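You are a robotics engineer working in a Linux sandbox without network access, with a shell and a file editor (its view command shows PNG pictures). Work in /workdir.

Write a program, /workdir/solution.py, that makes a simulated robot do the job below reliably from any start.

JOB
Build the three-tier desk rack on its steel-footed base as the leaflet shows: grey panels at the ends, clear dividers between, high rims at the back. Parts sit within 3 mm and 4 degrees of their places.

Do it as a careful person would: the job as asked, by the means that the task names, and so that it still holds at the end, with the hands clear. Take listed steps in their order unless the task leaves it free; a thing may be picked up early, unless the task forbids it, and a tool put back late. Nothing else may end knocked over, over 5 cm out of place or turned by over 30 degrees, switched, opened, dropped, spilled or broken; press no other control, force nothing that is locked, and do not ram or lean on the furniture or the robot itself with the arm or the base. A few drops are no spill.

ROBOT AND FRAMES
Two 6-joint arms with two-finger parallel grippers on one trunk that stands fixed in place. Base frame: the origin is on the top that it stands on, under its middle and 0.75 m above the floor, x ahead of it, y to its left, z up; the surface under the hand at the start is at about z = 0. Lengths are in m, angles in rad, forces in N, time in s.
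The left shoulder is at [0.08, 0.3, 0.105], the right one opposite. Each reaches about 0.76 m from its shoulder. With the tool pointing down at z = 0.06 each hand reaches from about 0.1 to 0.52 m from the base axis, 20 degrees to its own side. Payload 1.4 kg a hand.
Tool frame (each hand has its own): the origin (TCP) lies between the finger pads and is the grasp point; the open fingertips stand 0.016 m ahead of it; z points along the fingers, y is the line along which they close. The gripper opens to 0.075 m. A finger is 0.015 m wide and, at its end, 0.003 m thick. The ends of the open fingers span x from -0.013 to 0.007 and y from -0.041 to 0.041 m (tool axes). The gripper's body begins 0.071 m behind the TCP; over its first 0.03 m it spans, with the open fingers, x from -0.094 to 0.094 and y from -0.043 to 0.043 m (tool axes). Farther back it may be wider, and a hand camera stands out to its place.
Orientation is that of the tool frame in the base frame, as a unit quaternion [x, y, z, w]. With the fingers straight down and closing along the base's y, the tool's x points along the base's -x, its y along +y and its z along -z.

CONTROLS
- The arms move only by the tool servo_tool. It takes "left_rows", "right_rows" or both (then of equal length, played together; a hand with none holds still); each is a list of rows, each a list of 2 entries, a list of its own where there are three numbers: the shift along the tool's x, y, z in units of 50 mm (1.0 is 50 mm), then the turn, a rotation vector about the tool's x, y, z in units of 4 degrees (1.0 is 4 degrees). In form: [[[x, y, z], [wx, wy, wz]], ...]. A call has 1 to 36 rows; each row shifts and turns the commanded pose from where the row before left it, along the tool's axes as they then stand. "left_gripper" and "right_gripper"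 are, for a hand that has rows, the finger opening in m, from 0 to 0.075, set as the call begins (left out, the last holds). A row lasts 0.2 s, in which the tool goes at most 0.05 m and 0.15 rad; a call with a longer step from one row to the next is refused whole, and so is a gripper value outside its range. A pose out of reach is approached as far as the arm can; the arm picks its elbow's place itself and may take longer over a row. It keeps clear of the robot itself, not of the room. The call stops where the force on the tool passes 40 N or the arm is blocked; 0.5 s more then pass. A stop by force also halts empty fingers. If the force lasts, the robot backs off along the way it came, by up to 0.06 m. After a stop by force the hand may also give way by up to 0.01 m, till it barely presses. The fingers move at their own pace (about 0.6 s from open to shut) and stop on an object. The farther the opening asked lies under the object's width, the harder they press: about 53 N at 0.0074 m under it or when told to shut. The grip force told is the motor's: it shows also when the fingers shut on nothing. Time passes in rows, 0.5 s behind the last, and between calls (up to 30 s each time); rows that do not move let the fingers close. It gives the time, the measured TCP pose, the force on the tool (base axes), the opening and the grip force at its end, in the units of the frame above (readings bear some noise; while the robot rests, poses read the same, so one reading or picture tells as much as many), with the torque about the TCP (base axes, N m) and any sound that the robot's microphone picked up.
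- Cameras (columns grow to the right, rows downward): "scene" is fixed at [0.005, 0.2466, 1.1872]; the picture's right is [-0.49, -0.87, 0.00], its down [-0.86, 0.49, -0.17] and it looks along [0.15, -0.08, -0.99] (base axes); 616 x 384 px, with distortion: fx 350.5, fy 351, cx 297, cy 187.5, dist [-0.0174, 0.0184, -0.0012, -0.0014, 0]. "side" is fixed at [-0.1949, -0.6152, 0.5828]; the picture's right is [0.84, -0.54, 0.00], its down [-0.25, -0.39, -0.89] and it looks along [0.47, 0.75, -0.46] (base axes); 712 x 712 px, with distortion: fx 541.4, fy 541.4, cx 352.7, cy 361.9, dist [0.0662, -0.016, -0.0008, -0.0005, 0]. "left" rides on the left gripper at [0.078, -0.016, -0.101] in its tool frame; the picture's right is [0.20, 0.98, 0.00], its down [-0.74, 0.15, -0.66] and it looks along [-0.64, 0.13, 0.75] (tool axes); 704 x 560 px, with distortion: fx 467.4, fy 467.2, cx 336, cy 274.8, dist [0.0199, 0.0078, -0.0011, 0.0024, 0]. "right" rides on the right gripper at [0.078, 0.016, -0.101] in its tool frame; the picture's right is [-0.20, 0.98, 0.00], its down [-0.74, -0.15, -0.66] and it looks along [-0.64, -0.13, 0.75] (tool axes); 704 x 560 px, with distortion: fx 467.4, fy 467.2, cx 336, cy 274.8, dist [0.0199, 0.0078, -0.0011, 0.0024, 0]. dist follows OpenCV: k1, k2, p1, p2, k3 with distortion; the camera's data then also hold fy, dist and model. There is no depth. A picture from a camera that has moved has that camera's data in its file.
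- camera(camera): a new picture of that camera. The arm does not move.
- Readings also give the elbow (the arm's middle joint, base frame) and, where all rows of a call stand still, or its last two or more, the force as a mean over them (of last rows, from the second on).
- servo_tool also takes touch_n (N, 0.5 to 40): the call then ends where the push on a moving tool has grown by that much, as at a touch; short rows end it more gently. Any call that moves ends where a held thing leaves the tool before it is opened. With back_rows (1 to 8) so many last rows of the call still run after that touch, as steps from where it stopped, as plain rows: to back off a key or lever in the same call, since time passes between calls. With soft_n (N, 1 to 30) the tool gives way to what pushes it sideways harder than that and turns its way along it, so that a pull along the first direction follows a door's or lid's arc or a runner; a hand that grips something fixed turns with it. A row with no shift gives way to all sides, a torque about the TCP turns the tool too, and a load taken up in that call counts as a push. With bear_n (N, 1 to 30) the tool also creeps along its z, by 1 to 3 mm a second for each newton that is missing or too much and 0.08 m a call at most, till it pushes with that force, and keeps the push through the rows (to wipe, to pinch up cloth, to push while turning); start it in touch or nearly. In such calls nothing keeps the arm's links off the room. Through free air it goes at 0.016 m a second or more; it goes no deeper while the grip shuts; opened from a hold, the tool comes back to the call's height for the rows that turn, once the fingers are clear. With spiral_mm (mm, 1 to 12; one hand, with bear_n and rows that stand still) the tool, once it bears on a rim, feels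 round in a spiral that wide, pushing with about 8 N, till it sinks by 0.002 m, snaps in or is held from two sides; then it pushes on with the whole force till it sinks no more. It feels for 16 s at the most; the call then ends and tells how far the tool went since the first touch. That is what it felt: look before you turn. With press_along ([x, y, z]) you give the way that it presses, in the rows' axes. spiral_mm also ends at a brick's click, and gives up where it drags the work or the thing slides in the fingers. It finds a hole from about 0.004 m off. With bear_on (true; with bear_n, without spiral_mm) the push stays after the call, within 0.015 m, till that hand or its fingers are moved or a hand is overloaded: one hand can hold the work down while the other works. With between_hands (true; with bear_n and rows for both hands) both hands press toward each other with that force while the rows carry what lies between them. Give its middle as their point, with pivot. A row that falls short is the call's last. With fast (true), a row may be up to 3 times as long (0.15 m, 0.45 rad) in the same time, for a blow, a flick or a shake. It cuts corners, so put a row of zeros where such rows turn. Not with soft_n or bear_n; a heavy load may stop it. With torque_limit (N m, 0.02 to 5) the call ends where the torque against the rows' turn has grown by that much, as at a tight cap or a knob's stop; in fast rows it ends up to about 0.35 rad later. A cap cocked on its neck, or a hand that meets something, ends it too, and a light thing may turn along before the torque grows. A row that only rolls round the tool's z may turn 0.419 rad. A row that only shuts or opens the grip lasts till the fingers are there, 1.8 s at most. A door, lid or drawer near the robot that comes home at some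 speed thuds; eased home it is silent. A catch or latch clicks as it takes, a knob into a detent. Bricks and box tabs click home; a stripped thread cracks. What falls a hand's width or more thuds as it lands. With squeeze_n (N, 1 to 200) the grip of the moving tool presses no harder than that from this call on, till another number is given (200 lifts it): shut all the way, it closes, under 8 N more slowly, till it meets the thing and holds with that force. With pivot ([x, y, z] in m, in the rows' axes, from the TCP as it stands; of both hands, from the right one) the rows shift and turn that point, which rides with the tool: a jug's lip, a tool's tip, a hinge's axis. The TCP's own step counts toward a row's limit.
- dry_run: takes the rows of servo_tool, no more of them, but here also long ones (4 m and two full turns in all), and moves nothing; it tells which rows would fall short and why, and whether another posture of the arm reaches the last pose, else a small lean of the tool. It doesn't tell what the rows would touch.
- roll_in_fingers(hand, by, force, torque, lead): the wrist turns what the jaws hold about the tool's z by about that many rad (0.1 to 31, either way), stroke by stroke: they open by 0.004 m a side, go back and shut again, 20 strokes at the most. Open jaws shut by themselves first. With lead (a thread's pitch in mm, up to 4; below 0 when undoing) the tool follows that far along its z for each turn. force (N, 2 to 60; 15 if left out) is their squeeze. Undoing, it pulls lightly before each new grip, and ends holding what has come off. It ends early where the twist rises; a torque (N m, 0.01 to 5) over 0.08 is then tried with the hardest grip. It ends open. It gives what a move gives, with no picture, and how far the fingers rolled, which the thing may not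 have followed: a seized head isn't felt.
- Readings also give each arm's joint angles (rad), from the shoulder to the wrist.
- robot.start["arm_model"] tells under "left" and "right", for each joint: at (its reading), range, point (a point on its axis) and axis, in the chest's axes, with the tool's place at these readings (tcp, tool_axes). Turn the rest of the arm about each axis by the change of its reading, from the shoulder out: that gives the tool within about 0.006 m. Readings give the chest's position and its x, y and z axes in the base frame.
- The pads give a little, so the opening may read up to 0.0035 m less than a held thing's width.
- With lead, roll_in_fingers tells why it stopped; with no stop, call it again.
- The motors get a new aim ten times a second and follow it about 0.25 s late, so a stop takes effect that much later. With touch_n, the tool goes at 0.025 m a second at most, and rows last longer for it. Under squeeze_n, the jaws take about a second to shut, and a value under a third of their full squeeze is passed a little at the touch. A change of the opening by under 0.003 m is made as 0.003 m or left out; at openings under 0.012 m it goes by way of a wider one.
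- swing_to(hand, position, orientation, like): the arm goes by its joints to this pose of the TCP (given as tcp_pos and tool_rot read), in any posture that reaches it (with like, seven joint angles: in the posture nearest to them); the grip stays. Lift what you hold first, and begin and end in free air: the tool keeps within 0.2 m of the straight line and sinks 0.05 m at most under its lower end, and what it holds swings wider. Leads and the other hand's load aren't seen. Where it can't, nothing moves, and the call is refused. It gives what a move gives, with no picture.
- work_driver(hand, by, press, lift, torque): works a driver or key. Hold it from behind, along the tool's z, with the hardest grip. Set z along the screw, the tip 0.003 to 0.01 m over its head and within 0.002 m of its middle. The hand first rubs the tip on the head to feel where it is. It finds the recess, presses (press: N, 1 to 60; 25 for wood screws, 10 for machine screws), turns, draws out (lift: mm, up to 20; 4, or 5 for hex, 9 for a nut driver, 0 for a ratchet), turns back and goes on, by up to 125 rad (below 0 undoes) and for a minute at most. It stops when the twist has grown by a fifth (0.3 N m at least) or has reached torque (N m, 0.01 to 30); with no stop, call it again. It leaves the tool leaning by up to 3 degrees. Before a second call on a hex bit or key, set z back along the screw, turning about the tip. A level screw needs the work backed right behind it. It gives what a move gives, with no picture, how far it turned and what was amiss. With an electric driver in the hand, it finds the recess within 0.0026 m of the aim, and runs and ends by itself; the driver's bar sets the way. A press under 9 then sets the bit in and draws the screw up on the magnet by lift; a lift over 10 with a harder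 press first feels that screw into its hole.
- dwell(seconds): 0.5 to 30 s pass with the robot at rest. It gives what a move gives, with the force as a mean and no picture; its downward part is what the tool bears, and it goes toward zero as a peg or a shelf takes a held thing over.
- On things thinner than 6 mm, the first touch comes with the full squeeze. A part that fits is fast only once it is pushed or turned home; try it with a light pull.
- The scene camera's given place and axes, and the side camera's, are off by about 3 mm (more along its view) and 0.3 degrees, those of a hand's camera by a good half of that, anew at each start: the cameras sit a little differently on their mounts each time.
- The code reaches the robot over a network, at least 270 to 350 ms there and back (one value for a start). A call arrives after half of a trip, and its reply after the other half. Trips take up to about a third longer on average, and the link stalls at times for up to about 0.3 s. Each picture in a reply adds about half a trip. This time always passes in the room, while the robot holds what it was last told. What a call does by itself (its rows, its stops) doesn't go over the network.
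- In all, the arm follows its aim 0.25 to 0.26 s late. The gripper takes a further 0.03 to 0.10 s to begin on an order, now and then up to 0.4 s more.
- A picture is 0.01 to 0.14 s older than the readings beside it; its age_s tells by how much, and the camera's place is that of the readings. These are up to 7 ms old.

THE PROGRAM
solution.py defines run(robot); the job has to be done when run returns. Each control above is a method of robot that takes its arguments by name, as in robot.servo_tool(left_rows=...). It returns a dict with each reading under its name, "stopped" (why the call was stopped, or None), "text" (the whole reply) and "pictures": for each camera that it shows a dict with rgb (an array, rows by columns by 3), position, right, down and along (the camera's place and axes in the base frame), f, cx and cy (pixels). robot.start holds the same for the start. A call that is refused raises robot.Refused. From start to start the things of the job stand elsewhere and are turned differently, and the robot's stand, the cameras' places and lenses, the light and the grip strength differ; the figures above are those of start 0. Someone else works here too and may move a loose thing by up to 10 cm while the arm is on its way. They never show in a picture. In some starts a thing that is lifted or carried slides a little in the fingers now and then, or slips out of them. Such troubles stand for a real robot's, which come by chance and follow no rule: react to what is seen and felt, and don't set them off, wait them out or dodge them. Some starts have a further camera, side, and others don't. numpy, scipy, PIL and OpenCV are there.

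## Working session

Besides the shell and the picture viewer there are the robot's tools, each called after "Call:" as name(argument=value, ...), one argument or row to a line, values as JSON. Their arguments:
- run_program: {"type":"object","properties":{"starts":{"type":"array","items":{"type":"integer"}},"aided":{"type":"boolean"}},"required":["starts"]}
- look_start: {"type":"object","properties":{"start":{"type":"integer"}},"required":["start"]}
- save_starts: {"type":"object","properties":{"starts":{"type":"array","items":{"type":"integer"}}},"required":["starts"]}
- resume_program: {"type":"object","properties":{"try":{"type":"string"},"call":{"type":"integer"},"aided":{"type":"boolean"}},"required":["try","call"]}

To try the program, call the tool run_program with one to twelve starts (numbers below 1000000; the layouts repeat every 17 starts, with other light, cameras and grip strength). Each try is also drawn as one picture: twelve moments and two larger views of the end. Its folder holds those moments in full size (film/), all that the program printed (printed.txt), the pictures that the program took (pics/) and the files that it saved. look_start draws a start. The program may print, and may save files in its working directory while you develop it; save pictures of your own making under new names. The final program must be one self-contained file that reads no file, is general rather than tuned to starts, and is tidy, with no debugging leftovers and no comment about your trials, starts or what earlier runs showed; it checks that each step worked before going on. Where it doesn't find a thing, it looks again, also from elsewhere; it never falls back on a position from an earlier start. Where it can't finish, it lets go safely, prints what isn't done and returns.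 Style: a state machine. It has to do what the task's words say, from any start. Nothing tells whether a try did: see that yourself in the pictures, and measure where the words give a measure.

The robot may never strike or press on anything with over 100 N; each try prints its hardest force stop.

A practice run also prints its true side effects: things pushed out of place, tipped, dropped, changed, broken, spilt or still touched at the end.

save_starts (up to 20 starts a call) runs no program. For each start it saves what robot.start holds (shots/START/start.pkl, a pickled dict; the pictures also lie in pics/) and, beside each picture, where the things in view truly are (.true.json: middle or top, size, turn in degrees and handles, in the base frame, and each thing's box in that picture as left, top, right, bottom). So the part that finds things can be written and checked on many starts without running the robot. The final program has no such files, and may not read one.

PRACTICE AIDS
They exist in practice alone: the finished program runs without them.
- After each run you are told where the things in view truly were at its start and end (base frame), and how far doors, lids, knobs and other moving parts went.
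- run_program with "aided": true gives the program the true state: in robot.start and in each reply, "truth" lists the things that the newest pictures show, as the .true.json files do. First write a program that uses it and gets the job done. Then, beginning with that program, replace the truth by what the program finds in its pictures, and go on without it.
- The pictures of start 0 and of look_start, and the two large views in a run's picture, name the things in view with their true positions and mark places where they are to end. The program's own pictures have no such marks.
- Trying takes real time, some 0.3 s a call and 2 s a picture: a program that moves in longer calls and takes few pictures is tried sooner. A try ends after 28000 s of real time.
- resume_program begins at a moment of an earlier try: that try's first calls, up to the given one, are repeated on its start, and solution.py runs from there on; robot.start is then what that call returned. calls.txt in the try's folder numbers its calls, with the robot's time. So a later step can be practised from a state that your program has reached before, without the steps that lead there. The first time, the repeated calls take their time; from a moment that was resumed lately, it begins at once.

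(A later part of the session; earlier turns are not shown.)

Call:
run_program(
  starts=[136,141,150,151,152,154,155,156,157,159],
  aided=true,
)

```text
start 136: the program ran to its end; ended at 1112 s after 336 calls; force stops 0; side effects: none; picture: runs/018_start136/film.png
truly, at the start (base frame, m): rack base middle [0.241, 0.207, 0.029], turned 101.0 degrees; grey end panel middle [0.243, -0.015, 0.055], turned -90.0 degrees; clear rack divider middle [0.243, -0.059, 0.055], turned -90.0 degrees; grey end panel middle [0.243, -0.103, 0.055], turned -90.0 degrees; black rack shelf middle [0.147, 0.57, 0.025], turned -71.0 degrees; grey end panel middle [0.243, -0.147, 0.055], turned -90.0 degrees; clear rack divider middle [0.243, -0.191, 0.055], turned -90.0 degrees; grey end panel middle [0.243, -0.235, 0.055], turned -90.0 degrees; black rack shelf middle [0.452, 0.531, 0.025], turned 40.0 degrees; leaflet middle [0.491, -0.133, 0.133], turned -80.0 degrees
truly, at the end (base frame, m): rack base middle [0.295, 0.188, 0.029], turned 169.0 degrees; grey end panel middle [0.417, 0.165, 0.069], turned 169.0 degrees; clear rack divider middle [0.33, 0.181, 0.171], turned -11.0 degrees; grey end panel middle [0.417, 0.165, 0.171], turned -11.0 degrees; black rack shelf middle [0.295, 0.188, 0.135], turned 169.0 degrees; grey end panel middle [0.173, 0.21, 0.171], turned -11.0 degrees; clear rack divider middle [0.33, 0.181, 0.069], turned -11.0 degrees; grey end panel middle [0.173, 0.211, 0.069], turned -11.0 degrees; black rack shelf middle [0.295, 0.187, 0.237], turned 169.0 degrees; leaflet middle [0.491, -0.133, 0.133], turned -80.0 degrees
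The rack is built.

start 141: the program ran to its end; ended at 1050 s after 335 calls; force stops 0; side effects: none; picture: runs/018_start141/film.png
truly, at the start (base frame, m): rack base middle [0.25, 0.034, 0.029], turned 82.0 degrees; grey end panel middle [0.293, -0.165, 0.055], turned -90.0 degrees; clear rack divider middle [0.293, -0.209, 0.055], turned -90.0 degrees; grey end panel middle [0.293, -0.253, 0.055], turned -90.0 degrees; black rack shelf middle [0.185, 0.385, 0.025], turned -91.0 degrees; grey end panel middle [0.293, -0.297, 0.055], turned -90.0 degrees; clear rack divider middle [0.293, -0.341, 0.055], turned -90.0 degrees; grey end panel middle [0.293, -0.385, 0.055], turned -90.0 degrees; black rack shelf middle [0.482, 0.365, 0.025], turned 87.0 degrees; leaflet middle [0.539, -0.212, 0.133], turned -85.0 degrees
truly, at the end (base frame, m): rack base middle [0.236, 0.025, 0.029], turned -32.0 degrees; grey end panel middle [0.131, 0.092, 0.171], turned -32.0 degrees; clear rack divider middle [0.206, 0.045, 0.171], turned -32.0 degrees; grey end panel middle [0.342, -0.039, 0.171], turned -32.0 degrees; black rack shelf middle [0.237, 0.026, 0.237], turned -32.0 degrees; grey end panel middle [0.342, -0.04, 0.069], turned -32.0 degrees; clear rack divider middle [0.206, 0.045, 0.069], turned -32.0 degrees; grey end panel middle [0.131, 0.091, 0.069], turned -32.0 degrees; black rack shelf middle [0.236, 0.026, 0.135], turned -32.0 degrees; leaflet middle [0.539, -0.212, 0.133], turned -85.0 degrees
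The rack is built.

start 150: the program ran to its end; ended at 1711 s after 537 calls; force stops 0; side effects: none; picture: runs/018_start150/film.png
truly, at the start (base frame, m): rack base middle [0.331, -0.135, 0.029], turned -92.0 degrees; grey end panel middle [0.293, -0.365, 0.055], turned -90.0 degrees; clear rack divider middle [0.293, -0.409, 0.055], turned -90.0 degrees; grey end panel middle [0.293, -0.453, 0.055], turned -90.0 degrees; black rack shelf middle [0.188, 0.098, 0.025], turned -88.0 degrees; grey end panel middle [0.293, -0.497, 0.055], turned -90.0 degrees; clear rack divider middle [0.293, -0.541, 0.055], turned -90.0 degrees; grey end panel middle [0.293, -0.585, 0.055], turned -90.0 degrees; black rack shelf middle [0.399, 0.223, 0.025], turned -83.0 degrees; leaflet middle [0.562, -0.493, 0.133], turned -97.0 degrees
truly, at the end (base frame, m): rack base middle [0.407, -0.138, 0.029], turned 161.0 degrees; grey end panel middle [0.289, -0.098, 0.069], turned -18.0 degrees; clear rack divider middle [0.441, -0.149, 0.069], turned -18.0 degrees; grey end panel middle [0.525, -0.177, 0.171], turned -19.0 degrees; black rack shelf middle [0.407, -0.138, 0.135], turned 161.0 degrees; grey end panel middle [0.29, -0.098, 0.171], turned -19.0 degrees; clear rack divider middle [0.441, -0.149, 0.171], turned -19.0 degrees; grey end panel middle [0.525, -0.177, 0.069], turned -18.0 degrees; black rack shelf middle [0.407, -0.137, 0.237], turned 161.0 degrees; leaflet middle [0.562, -0.493, 0.133], turned -97.0 degrees
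Setback in sight: provoked
Setback in sight: provoked
Setback in sight: provoked
Setback in sight: provoked
Setback in seat: the grey panel does not go in
The rack is built.

start 151: the program ran to its end; ended at 1149 s after 347 calls; force stops 0; side effects: none; picture: runs/018_start151/film.png
truly, at the start (base frame, m): rack base middle [0.288, 0.197, 0.029], turned -104.0 degrees; grey end panel middle [0.293, -0.015, 0.055], turned -90.0 degrees; clear rack divider middle [0.293, -0.059, 0.055], turned -90.0 degrees; grey end panel middle [0.293, -0.103, 0.055], turned -90.0 degrees; black rack shelf middle [0.176, 0.587, 0.025], turned 110.0 degrees; grey end panel middle [0.293, -0.147, 0.055], turned -90.0 degrees; clear rack divider middle [0.293, -0.191, 0.055], turned -90.0 degrees; grey end panel middle [0.293, -0.235, 0.055], turned -90.0 degrees; black rack shelf middle [0.483, 0.583, 0.025], turned 129.0 degrees; leaflet middle [0.52, 0.033, 0.133], turned -90.0 degrees
truly, at the end (base frame, m): rack base middle [0.243, 0.092, 0.029], turned -10.0 degrees; grey end panel middle [0.365, 0.071, 0.171], turned -10.0 degrees; grey end panel middle [0.121, 0.114, 0.171], turned -10.0 degrees; black rack shelf middle [0.243, 0.092, 0.135], turned -10.0 degrees; grey end panel middle [0.121, 0.113, 0.069], turned -10.0 degrees; clear rack divider middle [0.208, 0.099, 0.171], turned -10.0 degrees; grey end panel middle [0.365, 0.071, 0.069], turned -10.0 degrees; black rack shelf middle [0.243, 0.093, 0.237], turned -10.0 degrees; leaflet middle [0.52, 0.033, 0.133], turned -90.0 degrees
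The rack is built.

start 152: the program ran to its end; ended at 772 s after 137 calls; force stops 0; side effects: none; picture: runs/018_start152/film.png
truly, at the start (base frame, m): rack base middle [0.346, 0.317, 0.029], turned -93.0 degrees; grey end panel middle [0.293, 0.135, 0.055], turned -90.0 degrees; clear rack divider middle [0.293, 0.091, 0.055], turned -90.0 degrees; grey end panel middle [0.293, 0.047, 0.055], turned -90.0 degrees; black rack shelf middle [0.135, 0.607, 0.025], turned -101.0 degrees; grey end panel middle [0.293, 0.003, 0.055], turned -90.0 degrees; clear rack divider middle [0.293, -0.041, 0.055], turned -90.0 degrees; grey end panel middle [0.293, -0.085, 0.055], turned -90.0 degrees; black rack shelf middle [0.382, 0.699, 0.025], turned -37.0 degrees; leaflet middle [0.558, 0.124, 0.133], turned -82.0 degrees
truly, at the end (base frame, m): rack base middle [0.353, 0.39, 0.029], turned 62.0 degrees; grey end panel middle [0.293, 0.135, 0.055], turned -90.0 degrees; clear rack divider middle [0.289, 0.091, 0.055], turned -90.0 degrees; grey end panel middle [0.293, 0.047, 0.055], turned -90.0 degrees; black rack shelf middle [0.135, 0.607, 0.025], turned -101.0 degrees; grey end panel middle [0.293, 0.003, 0.055], turned -90.0 degrees; clear rack divider middle [0.293, -0.041, 0.055], turned -90.0 degrees; grey end panel middle [0.412, 0.499, 0.069], turned -118.0 degrees; black rack shelf middle [0.382, 0.699, 0.025], turned -37.0 degrees; leaflet middle [0.558, 0.124, 0.133], turned -82.0 degrees
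Setback in sight: provoked
Setback in sight: provoked
Setback in sight: provoked
Setback in sight: provoked
Setback in sight: provoked
Setback in sight: provoked
Setback in sight: provoked
Setback in sight: provoked
Not done; not in place: shelf, shelf, clear divider, grey panel, grey panel, clear divider, grey panel

start 154: the program ran to its end; ended at 966 s after 261 calls; force stops 0; side effects: none; picture: runs/018_start154/film.png
truly, at the start (base frame, m): rack base middle [0.213, 0.114, 0.029], turned -79.0 degrees; grey end panel middle [0.243, -0.115, 0.055], turned -90.0 degrees; clear rack divider middle [0.243, -0.159, 0.055], turned -90.0 degrees; grey end panel middle [0.243, -0.203, 0.055], turned -90.0 degrees; black rack shelf middle [0.156, 0.528, 0.025], turned -83.0 degrees; grey end panel middle [0.243, -0.247, 0.055], turned -90.0 degrees; clear rack divider middle [0.243, -0.291, 0.055], turned -90.0 degrees; grey end panel middle [0.243, -0.335, 0.055], turned -90.0 degrees; black rack shelf middle [0.467, 0.403, 0.025], turned -91.0 degrees; leaflet middle [0.53, -0.068, 0.133], turned -101.0 degrees
truly, at the end (base frame, m): rack base middle [0.223, 0.051, 0.029], turned 143.0 degrees; grey end panel middle [0.243, -0.115, 0.055], turned -90.0 degrees; clear rack divider middle [0.243, -0.159, 0.055], turned -90.0 degrees; grey end panel middle [0.243, -0.203, 0.055], turned -90.0 degrees; black rack shelf middle [0.159, 0.53, 0.025], turned -82.0 degrees; grey end panel middle [0.123, 0.125, 0.069], turned -37.0 degrees; clear rack divider middle [0.252, 0.029, 0.069], turned -37.0 degrees; grey end panel middle [0.322, -0.023, 0.069], turned -37.0 degrees; black rack shelf middle [0.467, 0.403, 0.025],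 turned -91.0 degrees; leaflet middle [0.53, -0.068, 0.133], turned -101.0 degrees
Setback in sight: provoked
Setback in sight: provoked
Setback in sight: provoked
Setback in sight: provoked
Not done; not in place: shelf, shelf, grey panel, clear divider, grey panel

start 155: the program ran to its end; ended at 1075 s after 317 calls; force stops 0; side effects: none; picture: runs/018_start155/film.png
truly, at the start (base frame, m): rack base middle [0.233, 0.358, 0.029], turned -84.0 degrees; grey end panel middle [0.293, 0.135, 0.055], turned -90.0 degrees; clear rack divider middle [0.293, 0.091, 0.055], turned -90.0 degrees; grey end panel middle [0.293, 0.047, 0.055], turned -90.0 degrees; black rack shelf middle [0.184, 0.707, 0.025], turned -76.0 degrees; grey end panel middle [0.293, 0.003, 0.055], turned -90.0 degrees; clear rack divider middle [0.293, -0.041, 0.055], turned -90.0 degrees; grey end panel middle [0.293, -0.085, 0.055], turned -90.0 degrees; black rack shelf middle [0.544, 0.551, 0.025], turned -142.0 degrees; leaflet middle [0.627, 0.13, 0.133], turned -90.0 degrees
truly, at the end (base frame, m): rack base middle [0.362, 0.233, 0.029], turned 129.0 degrees; grey end panel middle [0.283, 0.329, 0.069], turned -51.0 degrees; clear rack divider middle [0.384, 0.205, 0.069], turned -51.0 degrees; grey end panel middle [0.44, 0.137, 0.171], turned -51.0 degrees; black rack shelf middle [0.361, 0.233, 0.135], turned 129.0 degrees; grey end panel middle [0.44, 0.137, 0.069], turned -51.0 degrees; clear rack divider middle [0.384, 0.205, 0.171], turned -51.0 degrees; grey end panel middle [0.283, 0.329, 0.171], turned -51.0 degrees; black rack shelf middle [0.361, 0.233, 0.237], turned 129.0 degrees; leaflet middle [0.627, 0.13, 0.133], turned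 -90.0 degrees
Setback in approach: the holder is not where it was
The rack is built.

start 156: the program ran to its end; ended at 1030 s after 314 calls; force stops 0; side effects: none; picture: runs/018_start156/film.png
truly, at the start (base frame, m): rack base middle [0.295, 0.242, 0.029], turned 136.0 degrees; grey end panel middle [0.293, 0.035, 0.055], turned -90.0 degrees; clear rack divider middle [0.293, -0.009, 0.055], turned -90.0 degrees; grey end panel middle [0.293, -0.053, 0.055], turned -90.0 degrees; black rack shelf middle [0.152, 0.574, 0.025], turned -45.0 degrees; grey end panel middle [0.293, -0.097, 0.055], turned -90.0 degrees; clear rack divider middle [0.293, -0.141, 0.055], turned -90.0 degrees; grey end panel middle [0.293, -0.185, 0.055], turned -90.0 degrees; black rack shelf middle [0.429, 0.627, 0.025], turned -104.0 degrees; leaflet middle [0.584, -0.049, 0.133], turned -94.0 degrees
truly, at the end (base frame, m): rack base middle [0.296, 0.194, 0.029], turned 142.0 degrees; grey end panel middle [0.199, 0.271, 0.069], turned -38.0 degrees; clear rack divider middle [0.325, 0.172, 0.069], turned -38.0 degrees; grey end panel middle [0.395, 0.118, 0.171], turned -38.0 degrees; black rack shelf middle [0.297, 0.195, 0.237], turned 142.0 degrees; grey end panel middle [0.199, 0.271, 0.171], turned -38.0 degrees; clear rack divider middle [0.325, 0.172, 0.171], turned -38.0 degrees; grey end panel middle [0.394, 0.118, 0.069], turned -38.0 degrees; black rack shelf middle [0.297, 0.195, 0.135], turned 142.0 degrees
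The rack is built.

start 157: the program ran to its end; ended at 1011 s after 309 calls; force stops 0; side effects: none; picture: runs/018_start157/film.png
truly, at the start (base frame, m): rack base middle [0.243, 0.134, 0.029], turned -70.0 degrees; grey end panel middle [0.243, -0.115, 0.055], turned -90.0 degrees; clear rack divider middle [0.243, -0.159, 0.055], turned -90.0 degrees; grey end panel middle [0.243, -0.203, 0.055], turned -90.0 degrees; black rack shelf middle [0.162, 0.561, 0.025], turned 132.0 degrees; grey end panel middle [0.243, -0.247, 0.055], turned -90.0 degrees; clear rack divider middle [0.243, -0.291, 0.055], turned -90.0 degrees; grey end panel middle [0.243, -0.335, 0.055], turned -90.0 degrees; black rack shelf middle [0.475, 0.388, 0.025], turned 88.0 degrees; leaflet middle [0.517, -0.102, 0.133], turned -94.0 degrees
truly, at the end (base frame, m): rack base middle [0.235, 0.008, 0.029], turned -22.0 degrees; grey end panel middle [0.349, -0.039, 0.171], turned -23.0 degrees; clear rack divider middle [0.202, 0.022, 0.171], turned -23.0 degrees; grey end panel middle [0.12, 0.056, 0.171], turned -23.0 degrees; black rack shelf middle [0.235, 0.008, 0.135], turned -23.0 degrees; grey end panel middle [0.349, -0.04, 0.069], turned -23.0 degrees; clear rack divider middle [0.202, 0.022, 0.069], turned -23.0 degrees; grey end panel middle [0.12, 0.055, 0.069], turned -23.0 degrees; black rack shelf middle [0.235, 0.009, 0.237], turned -23.0 degrees; leaflet middle [0.517, -0.102, 0.133], turned -94.0 degrees
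The rack is built.

start 159: the simulator could not run this start; take another
```

```bash
cd /workdir; for s in 150 154; do echo "--- $s"; grep  "^==\|^!!\|^####" runs/018_start$s/log.txt | sed 's/ t[0-9]* real [0-9]*//g; s/== //; s/  #/#/; s/ lean.* q / q/; s/ to \[.*\] [-0-9]* on/ on/' | tr '\n' ';' | sed 's/;####/\n/g'; echo; done | cut -c1-900; echo --- 151; grep -A45 INJECTED runs/018_start151/log.txt | grep "INJ\|-> off\|^==" | cut -c1-190 | head -30
```

```text
--- 150
begin#0;survey#4;identify#24;choose#34
 move base by right q0.30 on None;approach#34;grasp#41;carry#44;set_down#45;release#49;check#52;choose#53
 move grey panel by right q0.22 on base;approach#53;grasp#59;carry#62;!! INJECTED;recover#63;identify#67;choose#67;carry#67;!! INJECTED;recover#68;identify#71;choose#71;carry#71;sight#72;align#75;seat#84;release#88;check#91;choose#92
 move grey panel by right q0.22 on base;approach#92;grasp#98;carry#101;sight#104;align#107;seat#119;release#124;check#127;choose#130
 move clear divider by right q0.28 on base;approach#130;grasp#136;carry#139;sight#141;align#144;seat#155;release#160;check#163;choose#164
 move grey panel by right q0.29 on base;approach#164;grasp#170;carry#173;sight#175;align#178;seat#184;release#188;check#191;choose#192
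 move shelf by right q0.28 on base;approach#192;grasp#199;carry#202;!! INJECTED;recover#203;identify#207;choose#207;carry#207;!! INJECTED;recover#208;identify#211;choose#211;carry#211;set_down#213;release#217;check#220;choose#221
 move shelf by right q0.28 on base;approach#221;grasp#227;carry#230;sight#231;align#235;seat#242;release#246;check#249;choose#250
 move grey panel by right q0.23 on shelf;approach#250;grasp#257;carry#260;sight#261;align#264;seat#288;sight#291;align#293;seat#307;sight#310;align#313;seat#334;sight#337;align#340;seat#353;!! TROUBLE the grey panel does not go in;recover#355;identify#360;choose#360;carry#360;sight#361;align#364;seat#370;sight#373;align#375;seat#381;sight#384;align#387;seat#405;release#410;check#413;choose#414
 move grey panel by right q0.26 on shelf;approach#414;grasp#421;carry#424;sight#426;align#429;seat#445;release#450;check#453;choose#454
 move clear divider by right q0.27 on shelf;approach#454;grasp#460;carry#463;sight#464;align#467;seat#478;release#482;check#485;choose#486
 move shelf by left q0.29 on None;approach#486;grasp#492;carry#495;set_down#496;release#499;check#502;choose#503
 move shelf by right q0.17 on shelf;approach#503;grasp#512;carry#515;sight#516;align#519;seat#527;release#531;check#534;choose#535;finish#535;
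--- 154
begin#0;survey#4;identify#24;choose#34
 move base by right q0.18 on None;approach#34;grasp#43;carry#46;set_down#47;release#50;check#53;choose#54
 move grey panel by right q0.17 on base;approach#54;grasp#60;carry#63;sight#64;align#67;seat#75;release#79;check#82;choose#83
 move clear divider by right q0.17 on base;approach#83;grasp#89;carry#92;!! INJECTED offsets;sight#94;align#98;seat#121;sight#124;align#127;seat#148;release#152;check#155;choose#156
 move grey panel by right q0.28 on base;approach#156;grasp#164;carry#167;sight#170;align#173;seat#190;release#197;check#200;choose#201
 move shelf by left q0.28 on base;approach#201;grasp#208;carry#211;!! INJECTED;recover#213;identify#217;choose#217;carry#217;!! INJECTED;recover#218;identify#221;choose#221;carry#221;set_down#223;release#227;check#230;choose#231
 move shelf by left q0.28 on base;approach#231;grasp#237;carry#240;!! INJECTED;recover#242;identify#245;choose#245;carry#245;!! INJECTED;recover#246;identify#249;choose#249;carry#249;set_down#251;release#255;check#258;choose#259;give_up#259;
--- 151
!! INJECTED slip
== sight  #103 t418 real 1315
   -> off [  1.9 -12.9  92.1 | -30.19 -0.32  0.17] doubt [1.  2.  2.6] in hand [ -4.8  -0.1 -12.2 | -0.06 -30.22 -0.04] true ([1.7, -1.1, 68.6], 'yaw', -179.0, 'tilt', 0)
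   -> off [  1.9 -12.9  92.1 | -30.18 -0.31  0.17] doubt [1.3 9.2 9.4] in hand [ -4.8  -0.1 -12.2 | -0.06 -30.22 -0.04] true ([1.9, -2.1, 68.6], 'yaw', -179.0, 'tilt', 0)
== align  #108 t426 real 1364
   -> off [  0.7   2.1  21.0 | -0.62  0.47 -0.29] doubt [0.9 1.  1.3] in hand [ -1.6   0.1  -1.1 | -0.15  0.12 -0.61] true ([-0.1, 3.6, 19.6], 'yaw', 179.0, 'tilt', 1)
!! INJECTED slip
== sight  #200 t705 real 1980
   -> off [ -0.8  18.9  46.6 | 34.84  0.54  0.15] doubt [0.8 2.2 2.3] in hand [ -9.3  -0.1  -7.4 |  0.18 35.02  0.02] true ([-1.6, 0.3, 42.6], 'yaw', -179.0, 'tilt', 1)
   -> off [ -1.0  19.0  46.6 | 34.82  0.51  0.18] doubt [1.2 9.3 9.2] in hand [ -9.3  -0.1  -7.4 |  0.18 35.02  0.02] true ([-1.6, 0.3, 43.6], 'yaw', -179.0, 'tilt', 1)
== align  #205 t713 real 2028
!! INJECTED slip
== sight  #240 t821 real 2299
   -> off [ -2.3  -0.1  71.4 | -4.82  1.32  0.11] doubt [0.9 3.2 7.3] in hand [ -2.5   0.1  -6.3 |  0.32 -4.71 -0.44] true ([-2.3, 1.2, 64.6], 'yaw', 179.0, 'tilt', 1)
   -> off [ -2.5   0.2  64.3 | -0.26  0.65 -0.11] doubt [0.6 1.1 0.7] in hand [ -0.5  -0.2  -1.2 | -0.06 -0.18  0.11] true ([-2.3, 1.2, 63.6], 'yaw', 179.0, 'tilt', 1)
== align  #243 t834 real 2355
   -> off [ -0.5   0.4  22.8 | -0.71 -0.63 -0.39] doubt [0.5 1.2 1.1] in hand [ -0.3  -0.1  -1.5 | -0.10 -0.14  0.00] true ([-0.2, 0.5, 22.6], 'yaw', 179.0, 'tilt', 1)
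   -> off [ -0.6  -0.2  22.7 | -0.71 -0.66 -0.43] doubt [0.5 0.9 0.6] in hand [ -0.7  -0.2  -1.3 | -0.11 -0.14  0.04] true ([-0.2, 0.5, 22.6], 'yaw', 179.0, 'tilt', 1)
== seat  #251 t850 real 2397
!! INJECTED slip
== sight  #272 t928 real 2542
   -> off [ -3.3   2.5  54.6 |  8.59 -0.18 -0.53] doubt [0.6 3.  6.9] in hand [ -3.4  -0.0  -3.7 | -0.35  9.11  0.46] true ([-3.5, -1.3, 47.6], 'yaw', -180.0, 'tilt', 3)
   -> off [ -3.5  -1.4  48.9 |  3.20  0.41 -0.30] doubt [0.5 1.1 0.7] in hand [  0.9   0.0   2.3 | -0.07  3.72 -0.05] true ([-3.3, -2.3, 48.6], 'yaw', -180.0, 'tilt', 3)
== align  #275 t939 real 2574
   -> off [  1.6   2.2  22.4 | -0.22  0.42  0.46] doubt [0.5 1.1 0.9] in hand [  1.5   0.0   1.8 | -0.08  3.67 -0.03] true ([1.1, 1.5, 20.6], 'yaw', -179.0, 'tilt', 1)
   -> off [  1.4   0.9  21.9 | -0.38  0.38  0.45] doubt [0.4 0.9 0.6] in hand [  1.2  -0.0   2.6 | -0.10  3.53 -0.03] true ([1.1, 1.5, 21.6], 'yaw', -179.0, 'tilt', 1)
   -> off [  0.9   0.3  23.2 | -0.49  0.34  0.11] doubt [0.4 0.9 0.7] in hand [  1.6  -0.0   2.4 | -0.10  3.50 -0.03] true ([0.3, 0.3, 22.6], 'yaw', -180.0, 'tilt', 1)
```

```bash
cd /workdir && python dev/seatstat.py runs/018_*/log.txt 2>&1 | tail -15 | cut -c1-200; grep -B8 -m1 "TROUBLE" runs/018_start155/log.txt | cut -c1-170
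```

```text
/workdir/dev/seatstat.py:27: RuntimeWarning: Mean of empty slice.
  print("direct: mean",D.mean(0).round(2),"sd",D.std(0).round(2))
numpy/_core/_methods.py:144: RuntimeWarning: invalid value encountered in scalar divide
  ret = ret.dtype.type(ret / rcount)
numpy/_core/_methods.py:222: RuntimeWarning: Degrees of freedom <= 0 for slice
  ret = _var(a, axis=axis, dtype=dtype, out=out, ddof=ddof,
numpy/_core/_methods.py:180: RuntimeWarning: invalid value encountered in divide
  arrmean = um.true_divide(arrmean, div, out=arrmean,
numpy/_core/_methods.py:214: RuntimeWarning: invalid value encountered in scalar divide
  ret = ret.dtype.type(ret / rcount)
0 seats; direct 0 by wiggle 0 failed 0
direct: mean nan sd nan
   -> rel [-60.6   0.9 -34.3 | -0.04  0.05  0.06] doubt [1.  1.3 1. ] true ([0.293, -0.041, 0.055], -90.0, 0, 'est', [0.292, -0.038, 0.054])
   #244 t805 r n4 at [ 0.2625 -0.0381  0.1227] miss [ -0.2   0.2   1.9 |  0.52 -0.15 -0.12] dq [ 1 -6  0  1 -1 -5] F [0.0, -0.7, 1.2] w 0.0282
   #245 fit right base       x7 score 0.69 sup  235/ 334 d [  0.8   1.0   0.0 |  0.26 -0.05 -0.21] need 31 2.7s
   #245 fit right leaflet    x1 score 0.86 sup   41/  39 d [ -0.1   0.6   2.0 |  0.10  0.00 -0.01] need 24 0.5s
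   #245 fit right holder     x2 score 0.42 sup   51/ 117 d [ -0.1   0.2  -0.5 | -0.02 -0.08  0.03] need 27 0.9s
   #245 fit right holder     x2 score 0.42 sup   51/ 117 d [ -0.1   0.3  -0.5 | -0.02 -0.08  0.04] need 71 wide 1.4s
   #245 fit right clear divider x1 score 0.43 sup   47/ 104 d [ -0.2   0.1  -0.4 | -0.08 -0.17  0.04] need 26 0.8s
   -> rel [-37.7  -0.1 -21.9 | -0.17 -0.07  0.58] doubt [1.2 1.2 1.1] true ([0.293, -0.041, 0.055], -90.0, 0, 'est', [0.292, -0.038, 0.054])
!! TROUBLE the holder is not where it was
```

```bash
cd /workdir && sed -n '/== approach  #250/,/== seat  #334/p' runs/018_start150/log.txt | grep -v "fit .* \(leaflet\|holder\|shelf  *x1\)" | grep -v "fit \(scene\|side\)\| wide" | awk '/fit /{printf "%s %s %s %s %s;",$3,$4,$(NF>20?8:7),$(NF>20?10:9),""; next}{print}' | cut -c1-250 | sed 's/ | /|/g; s/  */ /g' | head -120
```

```text
== approach #250 t929 real 2857
 #251 t938 r n18 at [ 0.2618 -0.4583 0.1505] miss [ 3.2 -2.8 0.5|-0.69 -0.11 0.22] dq [ 10 10 -3 -21 -7 -4] F [1.0, -1.7, 2.6] w 0.0277
right base sup 85 ;right grey 0.69 50/ ; -> rel [-61.2 -2.9 -31.8| 0.25 -0.15 -0.53] doubt [0.7 1. 0.7] true ([0.293, -0.453, 0.055], -90.0, 0, 'est', [0.288, -0.455, 0.054])
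 #253 t942 r n4 at [ 0.2595 -0.4569 0.122 ] miss [ 0.9 -1.3 0.9|-0.74 -0.42 0.03] dq [ 0 -5 5 -15 1 0] F [0.9, -0.9, 1.6] w 0.0277
right base sup 124 ;right grey 0.73 73/ ; -> rel [-35.8 -1.1 -19.9| 0.32 -0.32 -0.76] doubt [0.5 0.9 0.6] true ([0.293, -0.453, 0.055], -90.0, 0, 'est', [0.288, -0.455, 0.054])
 #255 t946 r n6 at [ 0.2598 -0.4569 0.0815] miss [ 1.0 -1.3 1.6|-0.78 -0.48 0.22] dq [ 0 -3 2 -11 4 4] F [0.5, 0.4, 1.4] w 0.0277
 #256 t947 r n2 at [ 0.2589 -0.4556 0.0796] miss [ 0.3 -0.1 -0.2|-0.07 -0.04 0.05] dq [ 1 1 1 -3 0 0] F [1.0, -0.4, 0.0] w 0.0277
right base sup 135 ;right grey 0.72 119/ ; -> rel [ 1.2 -0.6 0.2| 0.13 -0.02 -0.40] doubt [0.4 0.8 0.7] true ([0.293, -0.453, 0.055], -90.0, 0, 'est', [0.288, -0.455, 0.054])
== grasp #257 t947 real 2876
 #259 t956 r n13 at [ 0.2574 -0.4545 0.1483] miss [ -0.4 1.0 -0.6| 0.44 0.11 -0.21] dq [ 0 -2 2 3 -1 -7] F [0.5, 0.9, -3.5] w 0.0053
right base sup 114 ;right grey 0.75 89/ ; -> off [-134.2 -334.9 -48.9| 0.17 0.74 -71.23] doubt [1.4 2.5 2.5] in hand [ -1.1 -0.1 0.5|-0.13 0.07 -0.06] true ([-136.7, -334.2, -48.4], 'yaw', -72.0, 'tilt', 1)
== carry #260 t956 real 2884
 #261 t964 r n26 at [ 0.5124 -0.2107 0.2607] miss [ 0.6 -3.2 0.7| 0.27 -0.15 0.04] dq [ -9 9 -17 15 8 12] F [-5.0, 1.6, -3.3] w 0.0053
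== sight #261 t964 real 2892
right grey 0.74 87/ ; -> off [ 2.8 -1.9 64.5| 0.44 -0.08 0.06] doubt [2.2 2.6 2.7] in hand [ -1.1 -0.2 0.7|-0.11 0.04 -0.05] true ([2.4, -5.1, 64.6], 'yaw', 0.0, 'tilt', 0)
 viewpoint left ['shelf', 'grey panel'] cost 0.94 [-0.84 -0.03 1.87 0.39 0.12 -1.87] 1.3s
 #263 t969 l n6 at [ 0.4084 -0.0005 0.2387] miss [ 1.8 -0.1 -2.6| 0.16 0.43 0.24] dq [ 3 10 -5 4 -1 4] F [2.7, -4.4, 3.0] w 0.0749
left base sup d ;left grey 0.74 144/ ; -> off [ 3.0 -3.2 64.9| 0.18 -0.01 -0.15] doubt [1.2 1.3 0.9] in hand [ -1.2 -0.1 0.3|-0.10 0.27 -0.05] true ([2.1, -4.1, 64.6], 'yaw', 0.0, 'tilt', 0)
== align #264 t969 real 2903
 #265 t973 r n4 at [ 0.5111 -0.2017 0.2449] miss [ -1.9 1.8 3.1|-0.02 0.25 0.32] dq [ 4 6 -25 26 0 3] F [7.8, -3.5, 2.4] w 0.0053
 #266 t975 r n2 at [ 0.5103 -0.203 0.2434] miss [ -2.6 -0.1 1.4|-0.11 0.19 0.09] dq [ 0 -4 -2 13 -1 4] F [4.7, -1.9, 0.6] w 0.0053
 #267 t977 r n4 at [ 0.5108 -0.2031 0.2202] miss [ -2.0 -0.1 2.5|-0.10 0.03 -0.03] dq [ 0 -6 -2 9 -2 0] F [6.4, -2.4, 1.7] w 0.0053
 #268 t978 r n2 at [ 0.513 -0.2057 0.2181] miss [ 1.5 -0.8 0.0|-0.37 -0.66 -0.05] dq [ 0 -3 5 -11 -6 3] F [3.1, -1.3, 0.2] w 0.0053
 #269 t980 r n2 at [ 0.5115 -0.2074 0.2156] miss [ 0.2 -0.7 -1.8| 0.02 -0.08 -0.02] dq [-2 -2 11 -8 1 2] F [0.1, 1.1, -1.2] w 0.0053
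 #270 t981 r n2 at [ 0.511 -0.2072 0.2182] miss [ -0.0 -0.2 1.0|-0.07 -0.16 -0.03] dq [ 0 -2 -1 0 -1 0] F [5.3, -1.1, 1.3] w 0.0053
right base sup 82 ;right grey 0.74 82/ ; -> off [ 0.8 -1.7 21.2| 0.55 -0.36 -0.12] doubt [0.6 1.4 0.9] in hand [ -1.2 -0.2 0.6|-0.13 0.32 -0.04] true ([1.1, -1.3, 20.6], 'yaw', 0.0, 'tilt', 1)
left base sup d ;left grey 0.61 105/ ; -> off [ 1.2 -0.7 21.6| 0.70 -0.41 -0.03] doubt [0.6 0.8 0.6] in hand [ -1.6 -0.2 0.8|-0.14 0.27 -0.05] true ([1.1, -1.3, 21.6], 'yaw', 0.0, 'tilt', 1)
 #273 t987 r n2 at [ 0.5094 -0.2076 0.2193] miss [ -2.0 0.2 1.5| 0.04 0.14 -0.07] dq [ 0 -7 4 3 0 -3] F [4.8, -0.6, 1.6] w 0.0053
 #274 t988 r n2 at [ 0.5107 -0.2079 0.2167] miss [ 0.1 0.0 -1.0| 0.06 0.29 -0.10] dq [ 0 2 0 0 0 -4] F [-1.8, 1.1, -0.9] w 0.0053
right base sup 110 ;right grey 0.74 81/ ; -> off [ 1.1 -0.6 20.3| 0.76 -0.07 -0.05] doubt [0.6 0.9 0.7] in hand [ -1.6 -0.3 1.2|-0.16 0.28 -0.06] true ([1.1, 0.9, 20.6], 'yaw', 1.0, 'tilt', 1)
left base sup d ;left grey 0.64 109/ ; -> off [ 1.4 -0.3 20.6| 0.78 -0.14 -0.03] doubt [0.5 0.7 0.5] in hand [ -1.7 -0.3 1.2|-0.14 0.28 -0.08] true ([1.1, 0.9, 20.6], 'yaw', 1.0, 'tilt', 1)
 #277 t995 r n2 at [ 0.5105 -0.2078 0.2182] miss [ -0.2 -0.0 0.0|-0.03 0.04 0.06] dq [ 0 1 -3 4 0 2] F [6.0, -1.2, 2.9] w 0.0053
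right base sup 90 ;right grey 0.74 82/ ; -> off [ 1.4 -0.7 20.7| 0.82 -0.05 -0.01] doubt [0.5 0.8 0.6] in hand [ -1.7 -0.3 1.3|-0.16 0.29 -0.07] true ([1.1, 0.9, 20.6], 'yaw', 1.0, 'tilt', 1)
left base sup d ;left grey 0.62 104/ ; -> off [ 1.6 -0.5 20.7| 0.83 -0.12 0.01] doubt [0.5 0.6 0.5] in hand [ -1.8 -0.3 1.4|-0.14 0.29 -0.08] true ([1.1, 0.9, 20.6], 'yaw', 1.0, 'tilt', 1)
 #280 t1001 r n2 at [ 0.5094 -0.208 0.2187] miss [ -1.2 -0.0 0.2| 0.03 0.03 0.01] dq [ 0 -5 6 0 1 0] F [6.5, -1.3, 2.9] w 0.0053
 #281 t1003 r n2 at [ 0.5103 -0.2081 0.2185] miss [ -0.2 0.0 0.1|-0.02 -0.11 0.03] dq [ 0 -2 3 -2 0 1] F [-6.3, 2.3, -4.0] w 0.0053
right base sup 100 ;right grey 0.74 83/ ; -> off [ 1.0 -0.5 21.8| 1.03 -0.29 0.10] doubt [0.5 0.7 0.6] in hand [ -1.7 -0.3 1.6|-0.16 0.30 -0.08] true ([1.1, 0.9, 21.6], 'yaw', 1.0, 'tilt', 1)
left base sup d ;left grey 0.53 92/ ; -> off [ 1.2 -0.1 21.9| 1.18 -0.25 0.15] doubt [0.5 0.6 0.5] in hand [ -1.7 -0.4 1.7|-0.17 0.21 -0.07] true ([1.1, 0.9, 22.6], 'yaw', 1.0, 'tilt', 1)
 #284 t1009 r n2 at [ 0.5117 -0.2079 0.2221] miss [ 0.6 0.4 2.9| 0.12 -0.46 0.21] dq [ 0 2 -12 5 4 4] F [-3.2, 1.0, -3.1] w 0.0053
 #285 t1010 r n2 at [ 0.5104 -0.2078 0.2179] miss [ -0.6 0.5 -1.6| 0.23 0.26 0.10] dq [ 0 0 7 -2 4 0] F [0.9, 0.4, 0.1] w 0.0053
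 #286 t1012 r n2 at [ 0.512 -0.2082 0.2212] miss [ 0.8 -0.0 2.2|-0.01 -0.34 0.00] dq [ 0 1 -9 2 0 0] F [-4.3, 2.9, -3.5] w 0.0053
right base sup 77 ;right grey 0.72 83/ ; -> off [ 2.5 -0.9 23.1| 0.77 -0.11 0.17] doubt [0.5 0.9 0.6] in hand [ -1.7 -0.4 1.8|-0.18 0.23 -0.08] true ([2.4, 0.3, 22.6], 'yaw', 1.0, 'tilt', 1)
left base sup d ;left grey 0.65 112/ ; -> off [ 2.7 -0.6 23.1| 0.80 -0.12 0.20] doubt [0.5 0.6 0.5] in hand [ -1.7 -0.4 1.8|-0.17 0.22 -0.08] true ([2.4, 0.3, 22.6], 'yaw', 1.0, 'tilt', 1)
== seat #288 t1012 real 2981
 #289 t1019 r n6 at [ 0.5146 -0.2092 0.2142] miss [ 3.7 -0.9 6.8|-0.36 -1.58 -0.14] dq [ 0 -3 -18 -7 -5 0] F [6.7, -1.4, 3.3] w 0.0053
 #290 t1024 r n21 at [ 0.5147 -0.2086 0.2139] miss [ 4.3 2.4 14.3| 1.33 -2.43 0.12] dq [ -1 -11 -18 -23 25 -13] F [5.3, -2.1, 3.8] w 0.0053
 #291 t1026 r n5 at [ 0.5162 -0.2086 0.2306] miss [ 1.5 0.0 -3.3|-0.91 -0.50 -0.16] dq [ 5 -7 20 -22 -17 0] F [-7.1, 2.6, -3.6] w 0.0053
== sight #291 t1026 real 3000
right base sup 17 ;right grey 0.72 85/ ; -> off [ 8.7 0.0 31.3|-0.84 -1.33 -0.85] doubt [2. 1.7 2.2] in hand [ -1.7 -0.4 1.8|-0.17 0.22 -0.08] true ([7.5, 1.0, 32.6], 'yaw', 0.0, 'tilt', 2)
 viewpoint left ['shelf', 'grey panel'] cost 0.84 [-0.83 -0.04 1.88 0.39 0.12 -1.87] 1.3s
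left base sup d ;left grey 0.69 123/ ; -> off [ 8.1 0.0 32.4|-0.75 -1.27 -0.82] doubt [1. 1. 0.7] in hand [ -1.7 -0.4 1.8|-0.17 0.23 -0.08] true ([7.1, 1.9, 32.6], 'yaw', 0.0, 'tilt', 2)
== align #293 t1026 real 3012
 #294 t1034 r n3 at [ 0.5122 -0.2034 0.2442] miss [ 0.1 -0.5 0.1|-0.03 -0.26 -0.06] dq [-1 -5 9 -8 0 0] F [-8.4, 1.2, -5.8] w 0.0053
right base sup 14 ;right grey 0.73 86/ ; -> off [ 1.9 4.3 45.1| 0.15 -0.10 0.05] doubt [1.7 1.5 1.8] in hand [ -1.7 -0.4 1.8|-0.17 0.23 -0.08] true ([0.8, 5.0, 45.6], 'yaw', 1.0, 'tilt', 1)
left base sup d ;left grey 0.72 134/ ; -> off [ 2.0 4.4 45.6| 0.19 -0.18 0.06] doubt [1. 1. 0.7] in hand [ -1.7 -0.4 1.8|-0.16 0.24 -0.08] true ([0.8, 5.0, 45.6], 'yaw', 1.0, 'tilt', 1)
 #297 t1041 r n2 at [ 0.511 -0.202 0.2449] miss [ -1.2 0.9 0.7|-0.00 0.02 0.11] dq [ 2 -4 3 1 0 0] F [-5.1, 0.7, -4.3] w 0.0053
 #298 t1042 r n2 at [ 0.5123 -0.203 0.2445] miss [ 0.1 -0.4 0.1|-0.14 0.34 -0.08] dq [ 0 8 -16 14 -3 0] F [-2.5, -0.1, -1.4] w 0.0053
 #299 t1044 r n4 at [ 0.5146 -0.2036 0.2222] miss [ 2.6 -0.6 2.1|-0.16 -0.25 -0.27] dq [ 0 7 -19 2 -4 -5] F [7.1, -2.6, 2.8] w 0.0053
 #300 t1045 r n2 at [ 0.512 -0.2049 0.2236] miss [ 1.6 -0.3 3.2|-0.14 -0.86 0.04] dq [ 0 -2 -7 -4 -1 2] F [6.7, -2.5, 2.0] w 0.0053
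 #301 t1047 r n2 at [ 0.5096 -0.2052 0.2203] miss [ -0.9 -0.5 0.1|-0.21 -0.21 -0.13] dq [ 0 -9 12 -8 -4 -1] F [6.4, -2.5, 1.8] w 0.0053
 #302 t1048 r n2 at [ 0.5104 -0.2072 0.222 ] miss [ 0.0 -0.7 2.2|-0.02 -0.39 -0.06] dq [-2 -4 -2 0 0 1] F [0.8, -0.1, 2.8] w 0.0053
right base sup 76 ;right grey 0.74 87/ ; -> off [ 1.1 0.2 25.2| 0.57 -0.86 -0.14] doubt [0.6 1.2 0.7] in hand [ -1.7 -0.4 1.8|-0.17 0.26 -0.08] true ([1.1, 0.9, 24.6], 'yaw', 0.0, 'tilt', 1)
left base sup d ;left grey 0.67 115/ ; -> off [ 1.1 0.1 25.2| 0.53 -0.87 -0.17] doubt [0.5 0.7 0.4] in hand [ -1.7 -0.4 1.8|-0.16 0.27 -0.08] true ([1.1, 0.9, 24.6], 'yaw', 0.0, 'tilt', 1)
 #305 t1054 r n2 at [ 0.5094 -0.2067 0.2203] miss [ -0.9 0.0 0.6|-0.01 -0.06 -0.01] dq [ 0 -5 5 -1 0 0] F [1.1, 0.5, 2.0] w 0.0053
right base sup 98 ;right grey 0.74 84/ ; -> off [ 0.5 -0.1 22.3| 0.53 -0.48 -0.14] doubt [0.5 0.7 0.5] in hand [ -1.7 -0.4 1.9|-0.17 0.28 -0.08] true ([0.2, 0.6, 22.6], 'yaw', 0.0, 'tilt', 1)
left base sup d ;left grey 0.68 116/ ; -> off [ 0.6 -0.1 22.3| 0.50 -0.51 -0.15] doubt [0.5 0.6 0.4] in hand [ -1.7 -0.4 2.0|-0.16 0.29 -0.09] true ([0.2, 0.6, 21.6], 'yaw', 0.0, 'tilt', 1)
== seat #307 t1054 real 3069
 #308 t1061 r n6 at [ 0.5152 -0.2055 0.2139] miss [ 4.4 1.4 5.7| 0.76 -1.53 0.20] dq [ -1 0 -9 -22 15 -5] F [2.1, -1.0, 4.7] w 0.0053
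 #309 t1067 r n21 at [ 0.5114 -0.2072 0.2147] miss [ 1.0 3.5 15.2| 1.44 -2.84 0.51] dq [ 0 -27 4 -30 29 -6] F [5.3, -2.8, 4.1] w 0.0053
 #310 t1069 r n6 at [ 0.5122 -0.207 0.2308] miss [ 0.8 0.2 -3.9|-0.97 0.23 -0.17] dq [ 6 2 4 -3 -19 0] F [-7.1, 1.9, -4.8] w 0.0053
== sight #310 t1069 real 3092
right base sup 37 ;right grey 0.72 85/ ; -> off [ 3.8 -0.1 31.0|-0.92 -1.01 -0.46] doubt [2. 1.7 2.2] in hand [ -1.7 -0.4 1.9|-0.16 0.29 -0.09] true ([2.1, 1.2, 32.6], 'yaw', 0.0, 'tilt', 2)
 viewpoint left ['shelf', 'grey panel'] cost 0.96 [-0.65 0.47 1.26 0.58 -0.36 0.07] 1.3s
 #312 t1078 l n10 at [ 0.4379 -0.0728 0.184 ] miss [ -1.7 0.5 -2.0| 0.50 0.10 -0.14] dq [-3 -1 4 6 4 -4] F [-5.6, 3.7, -3.3] w 0.0749
left base sup 941 ;left grey 0.60 111/ ; -> off [ 3.4 0.4 31.5|-1.02 -1.14 -0.39] doubt [1.1 0.8 0.6] in hand [ -1.8 -0.4 2.0|-0.16 0.35 -0.09] true ([2.1, 1.2, 32.6], 'yaw', 0.0, 'tilt', 2)
== align #313 t1078 real 3115
 #314 t1084 r n3 at [ 0.5118 -0.2035 0.2424] miss [ -0.5 -0.1 -2.0| 0.02 0.35 -0.01] dq [ 0 0 7 -1 0 0] F [-5.6, 2.3, -5.7] w 0.0053
 #315 t1085 r n2 at [ 0.5116 -0.2032 0.2435] miss [ -0.7 0.3 -0.7| 0.12 0.40 0.05] dq [ 0 3 -3 7 2 0] F [-3.1, 0.9, -2.2] w 0.0053
 #316 t1087 r n4 at [ 0.5118 -0.2031 0.2244] miss [ -0.6 0.2 4.4| 0.09 -0.42 0.03] dq [ 0 -4 -9 5 2 0] F [6.7, -1.1, 2.6] w 0.0053
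 #317 t1088 r n2 at [ 0.5112 -0.2051 0.2202] miss [ 0.5 0.4 -0.2| 0.13 -0.55 0.21] dq [ 0 -5 11 -13 4 4] F [6.4, -1.7, 2.4] w 0.0053
 #318 t1090 r n2 at [ 0.5109 -0.2062 0.2195] miss [ 0.1 -0.8 -0.3|-0.30 0.00 -0.22] dq [ 0 -2 2 -2 -6 -2] F [3.8, -0.2, 0.2] w 0.0053
right base sup 96 ;right grey 0.72 81/ ; -> off [ 0.8 1.3 20.9|-0.68 -0.41 -0.53] doubt [0.5 1. 0.6] in hand [ -1.7 -0.4 2.0|-0.17 0.35 -0.09] true ([0.5, 2.8, 20.6], 'yaw', 0.0, 'tilt', 1)
left base sup 909 ;left grey 0.69 128/ ; -> off [ 0.8 1.6 20.6|-0.71 -0.45 -0.48] doubt [0.5 0.5 0.4] in hand [ -1.8 -0.4 2.1|-0.16 0.37 -0.09] true ([0.5, 2.8, 20.6], 'yaw', 0.0, 'tilt', 1)
 #321 t1097 r n2 at [ 0.51 -0.2053 0.2201] miss [ -0.7 -0.0 -0.4|-0.00 0.19 -0.01] dq [ 0 -1 2 2 0 0] F [6.8, -2.4, 2.7] w 0.0053
 #322 t1099 r n2 at [ 0.5105 -0.2057 0.2198] miss [ 0.1 -0.3 -0.2|-0.10 0.02 -0.06] dq [ 0 0 0 0 -2 0] F [4.6, -0.5, 1.9] w 0.0053
right base sup 92 ;right grey 0.70 79/ ; -> off [ 1.1 1.1 20.8|-0.87 -1.09 -0.26] doubt [0.4 0.7 0.5] in hand [ -1.7 -0.4 2.1|-0.17 0.37 -0.09] true ([0.8, 1.9, 20.6], 'yaw', 0.0, 'tilt', 2)
left base sup 896 ;left grey 0.72 132/ ; -> off [ 1.2 1.4 20.7|-0.87 -1.11 -0.22] doubt [0.4 0.5 0.4] in hand [ -1.8 -0.4 2.1|-0.17 0.38 -0.09] true ([0.8, 1.9, 20.6], 'yaw', 0.0, 'tilt', 2)
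 #325 t1106 r n2 at [ 0.5097 -0.2055 0.2192] miss [ -0.8 -0.0 -1.3| 0.03 0.37 -0.07] dq [ 0 0 4 1 0 -2] F [6.8, -3.0, 2.7] w 0.0053
 #326 t1107 r n2 at [ 0.5116 -0.2056 0.2256] miss [ 1.2 -0.1 4.7| 0.02 -0.73 -0.10] dq [ 0 -3 -11 -2 0 -3] F [4.2, -1.9, 1.9] w 0.0053
 #327 t1109 r n2 at [ 0.5101 -0.2056 0.2211] miss [ -0.8 0.1 0.2| 0.08 -0.10 -0.19] dq [ 0 -9 15 -12 0 -6] F [-2.1, 0.6, -0.4] w 0.0053
right base sup 85 ;right grey 0.69 80/ ; -> off [ 0.7 1.4 23.0|-0.82 -0.79 -0.39] doubt [0.5 0.8 0.6] in hand [ -1.7 -0.4 2.2|-0.17 0.39 -0.09] true ([0.8, 1.9, 22.6], 'yaw', 0.0, 'tilt', 1)
left base sup 890 ;left grey 0.68 126/ ; -> off [ 0.7 1.5 22.8|-0.85 -0.81 -0.36] doubt [0.5 0.5 0.4] in hand [ -1.8 -0.4 2.2|-0.17 0.40 -0.09] true ([0.8, 1.9, 22.6], 'yaw', 0.0, 'tilt', 1)
 #330 t1115 r n2 at [ 0.5107 -0.2056 0.2167] miss [ -0.1 -0.1 -3.9| 0.01 0.55 0.03] dq [ 0 5 6 -1 0 1] F [-6.2, 1.7, -3.5] w 0.0053
 #331 t1117 r n2 at [ 0.5095 -0.2054 0.2188] miss [ -1.2 0.2 -1.9|-0.07 0.67 -0.00] dq [ 1 3 -2 10 -2 0] F [0.0, 0.3, -2.4] w 0.0053
 #332 t1118 r n2 at [ 0.5101 -0.2055 0.22 ] miss [ -0.6 0.0 -1.3| 0.04 0.27 -0.07] dq [ 0 -1 6 -2 0 -2] F [1.7, -0.2, -3.4] w 0.0053
right base sup 111 ;right grey 0.70 77/ ; -> off [ 0.3 1.1 19.1|-1.28 -0.36 -0.16] doubt [0.4 0.7 0.5] in hand [ -1.7 -0.4 2.1|-0.17 0.40 -0.09] true ([-0.1, 1.5, 19.6], 'yaw', 0.0, 'tilt', 1)
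left base sup 883 ;left grey 0.71 130/ ; -> off [ 0.2 1.0 19.3|-1.29 -0.39 -0.15] doubt [0.4 0.5 0.4] in hand [ -1.7 -0.4 2.1|-0.17 0.41 -0.09] true ([-0.1, 1.5, 19.6], 'yaw', 0.0, 'tilt', 1)
== seat #334 t1118 real 3201
```

```bash
cd /workdir && cat dev/seatstat.py | cut -c1-200; for r in runs/018_start*; do echo -n "$r: "; grep "^==\|^####" $r/log.txt | awk '/^####/{if(n)printf "%s%d ",k,n; n=0; k=substr($3,1,1)} /== seat/{n++} END{printf "%s%d\n",k,n}'; done
```

```text
import sys,re,numpy as np
rows=[]
word=sys.argv[1]
for f in sys.argv[2:]:
    L=[l.rstrip() for l in open(f) if " fit " not in l]
    mv="";last=None
    for i,l in enumerate(L):
        if l.startswith("####"): mv=l
        if "-> off" in l: last=l
        if l.startswith("== seat") and any(w in mv.split(" by ")[0] for w in word.split(",")):
            j=i+1
            while not L[j].startswith(("==","!!")): j+=1
            body=[x for x in L[i+1:j] if " miss " in x]
            ok=L[j].startswith("== release")
            wig=any(" n21 " in x for x in body)
            t=re.search(r"true \(\[(.*?)\]",last); e=re.search(r"off \[(.*?)\|",last)
            if not t or not body: continue
            t=[float(x) for x in t.group(1).split(",")]; e=[float(x) for x in e.group(1).split()]
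            h=float(re.search(r"\] (-?\d+) on",mv).group(1))*np.pi/180
            m=np.array([float(x) for x in re.search(r"miss \[(.*?)\|",body[0]).group(1).split()])
            R=np.array([[np.cos(h),np.sin(h)],[-np.sin(h),np.cos(h)]])
            rows.append((f.split("/")[1],ok,wig,t,e,(R@m[:2]).round(1),m[2],mv))
print(len(rows),"seats; direct",sum(r[1] and not r[2] for r in rows),"by wiggle",sum(r[1] and r[2] for r in rows),"failed",sum(not r[1] for r in rows))
for r in rows:
    if r[2] or not r[1]: print(r[0],"ok " if r[1] else "BAD","true",r[3][:2],"est",r[4][:2],"miss",r[5],r[6],r[7][10:40],r[7].split(" to ")[1])
D=np.array([r[3][:2]+r[4][:2]+list(r[5]) for r in rows if r[1] and not r[2]])
print("direct: mean",D.mean(0).round(2),"sd",D.std(0).round(2))
runs/018_start136: g1 g1 c1 s1 g1 g1 c1 s1
runs/018_start141: g1 c1 g1 s1 g1 g1 c1 s1
runs/018_start150: g1 g1 c1 g1 s1 g7 g1 c1 s1
runs/018_start151: g1 g1 c1 s1 g1 g1 c1 s1
runs/018_start152: g1 c0
runs/018_start154: g1 c2 g1 s0
runs/018_start155: g1 c1 g1 s1 g1 g1 c1 s1
runs/018_start156: g1 g1 c1 s1 g1 c1 g1 s1
runs/018_start157: g1 c1 g1 s1 g1 g1 c1 s1
```

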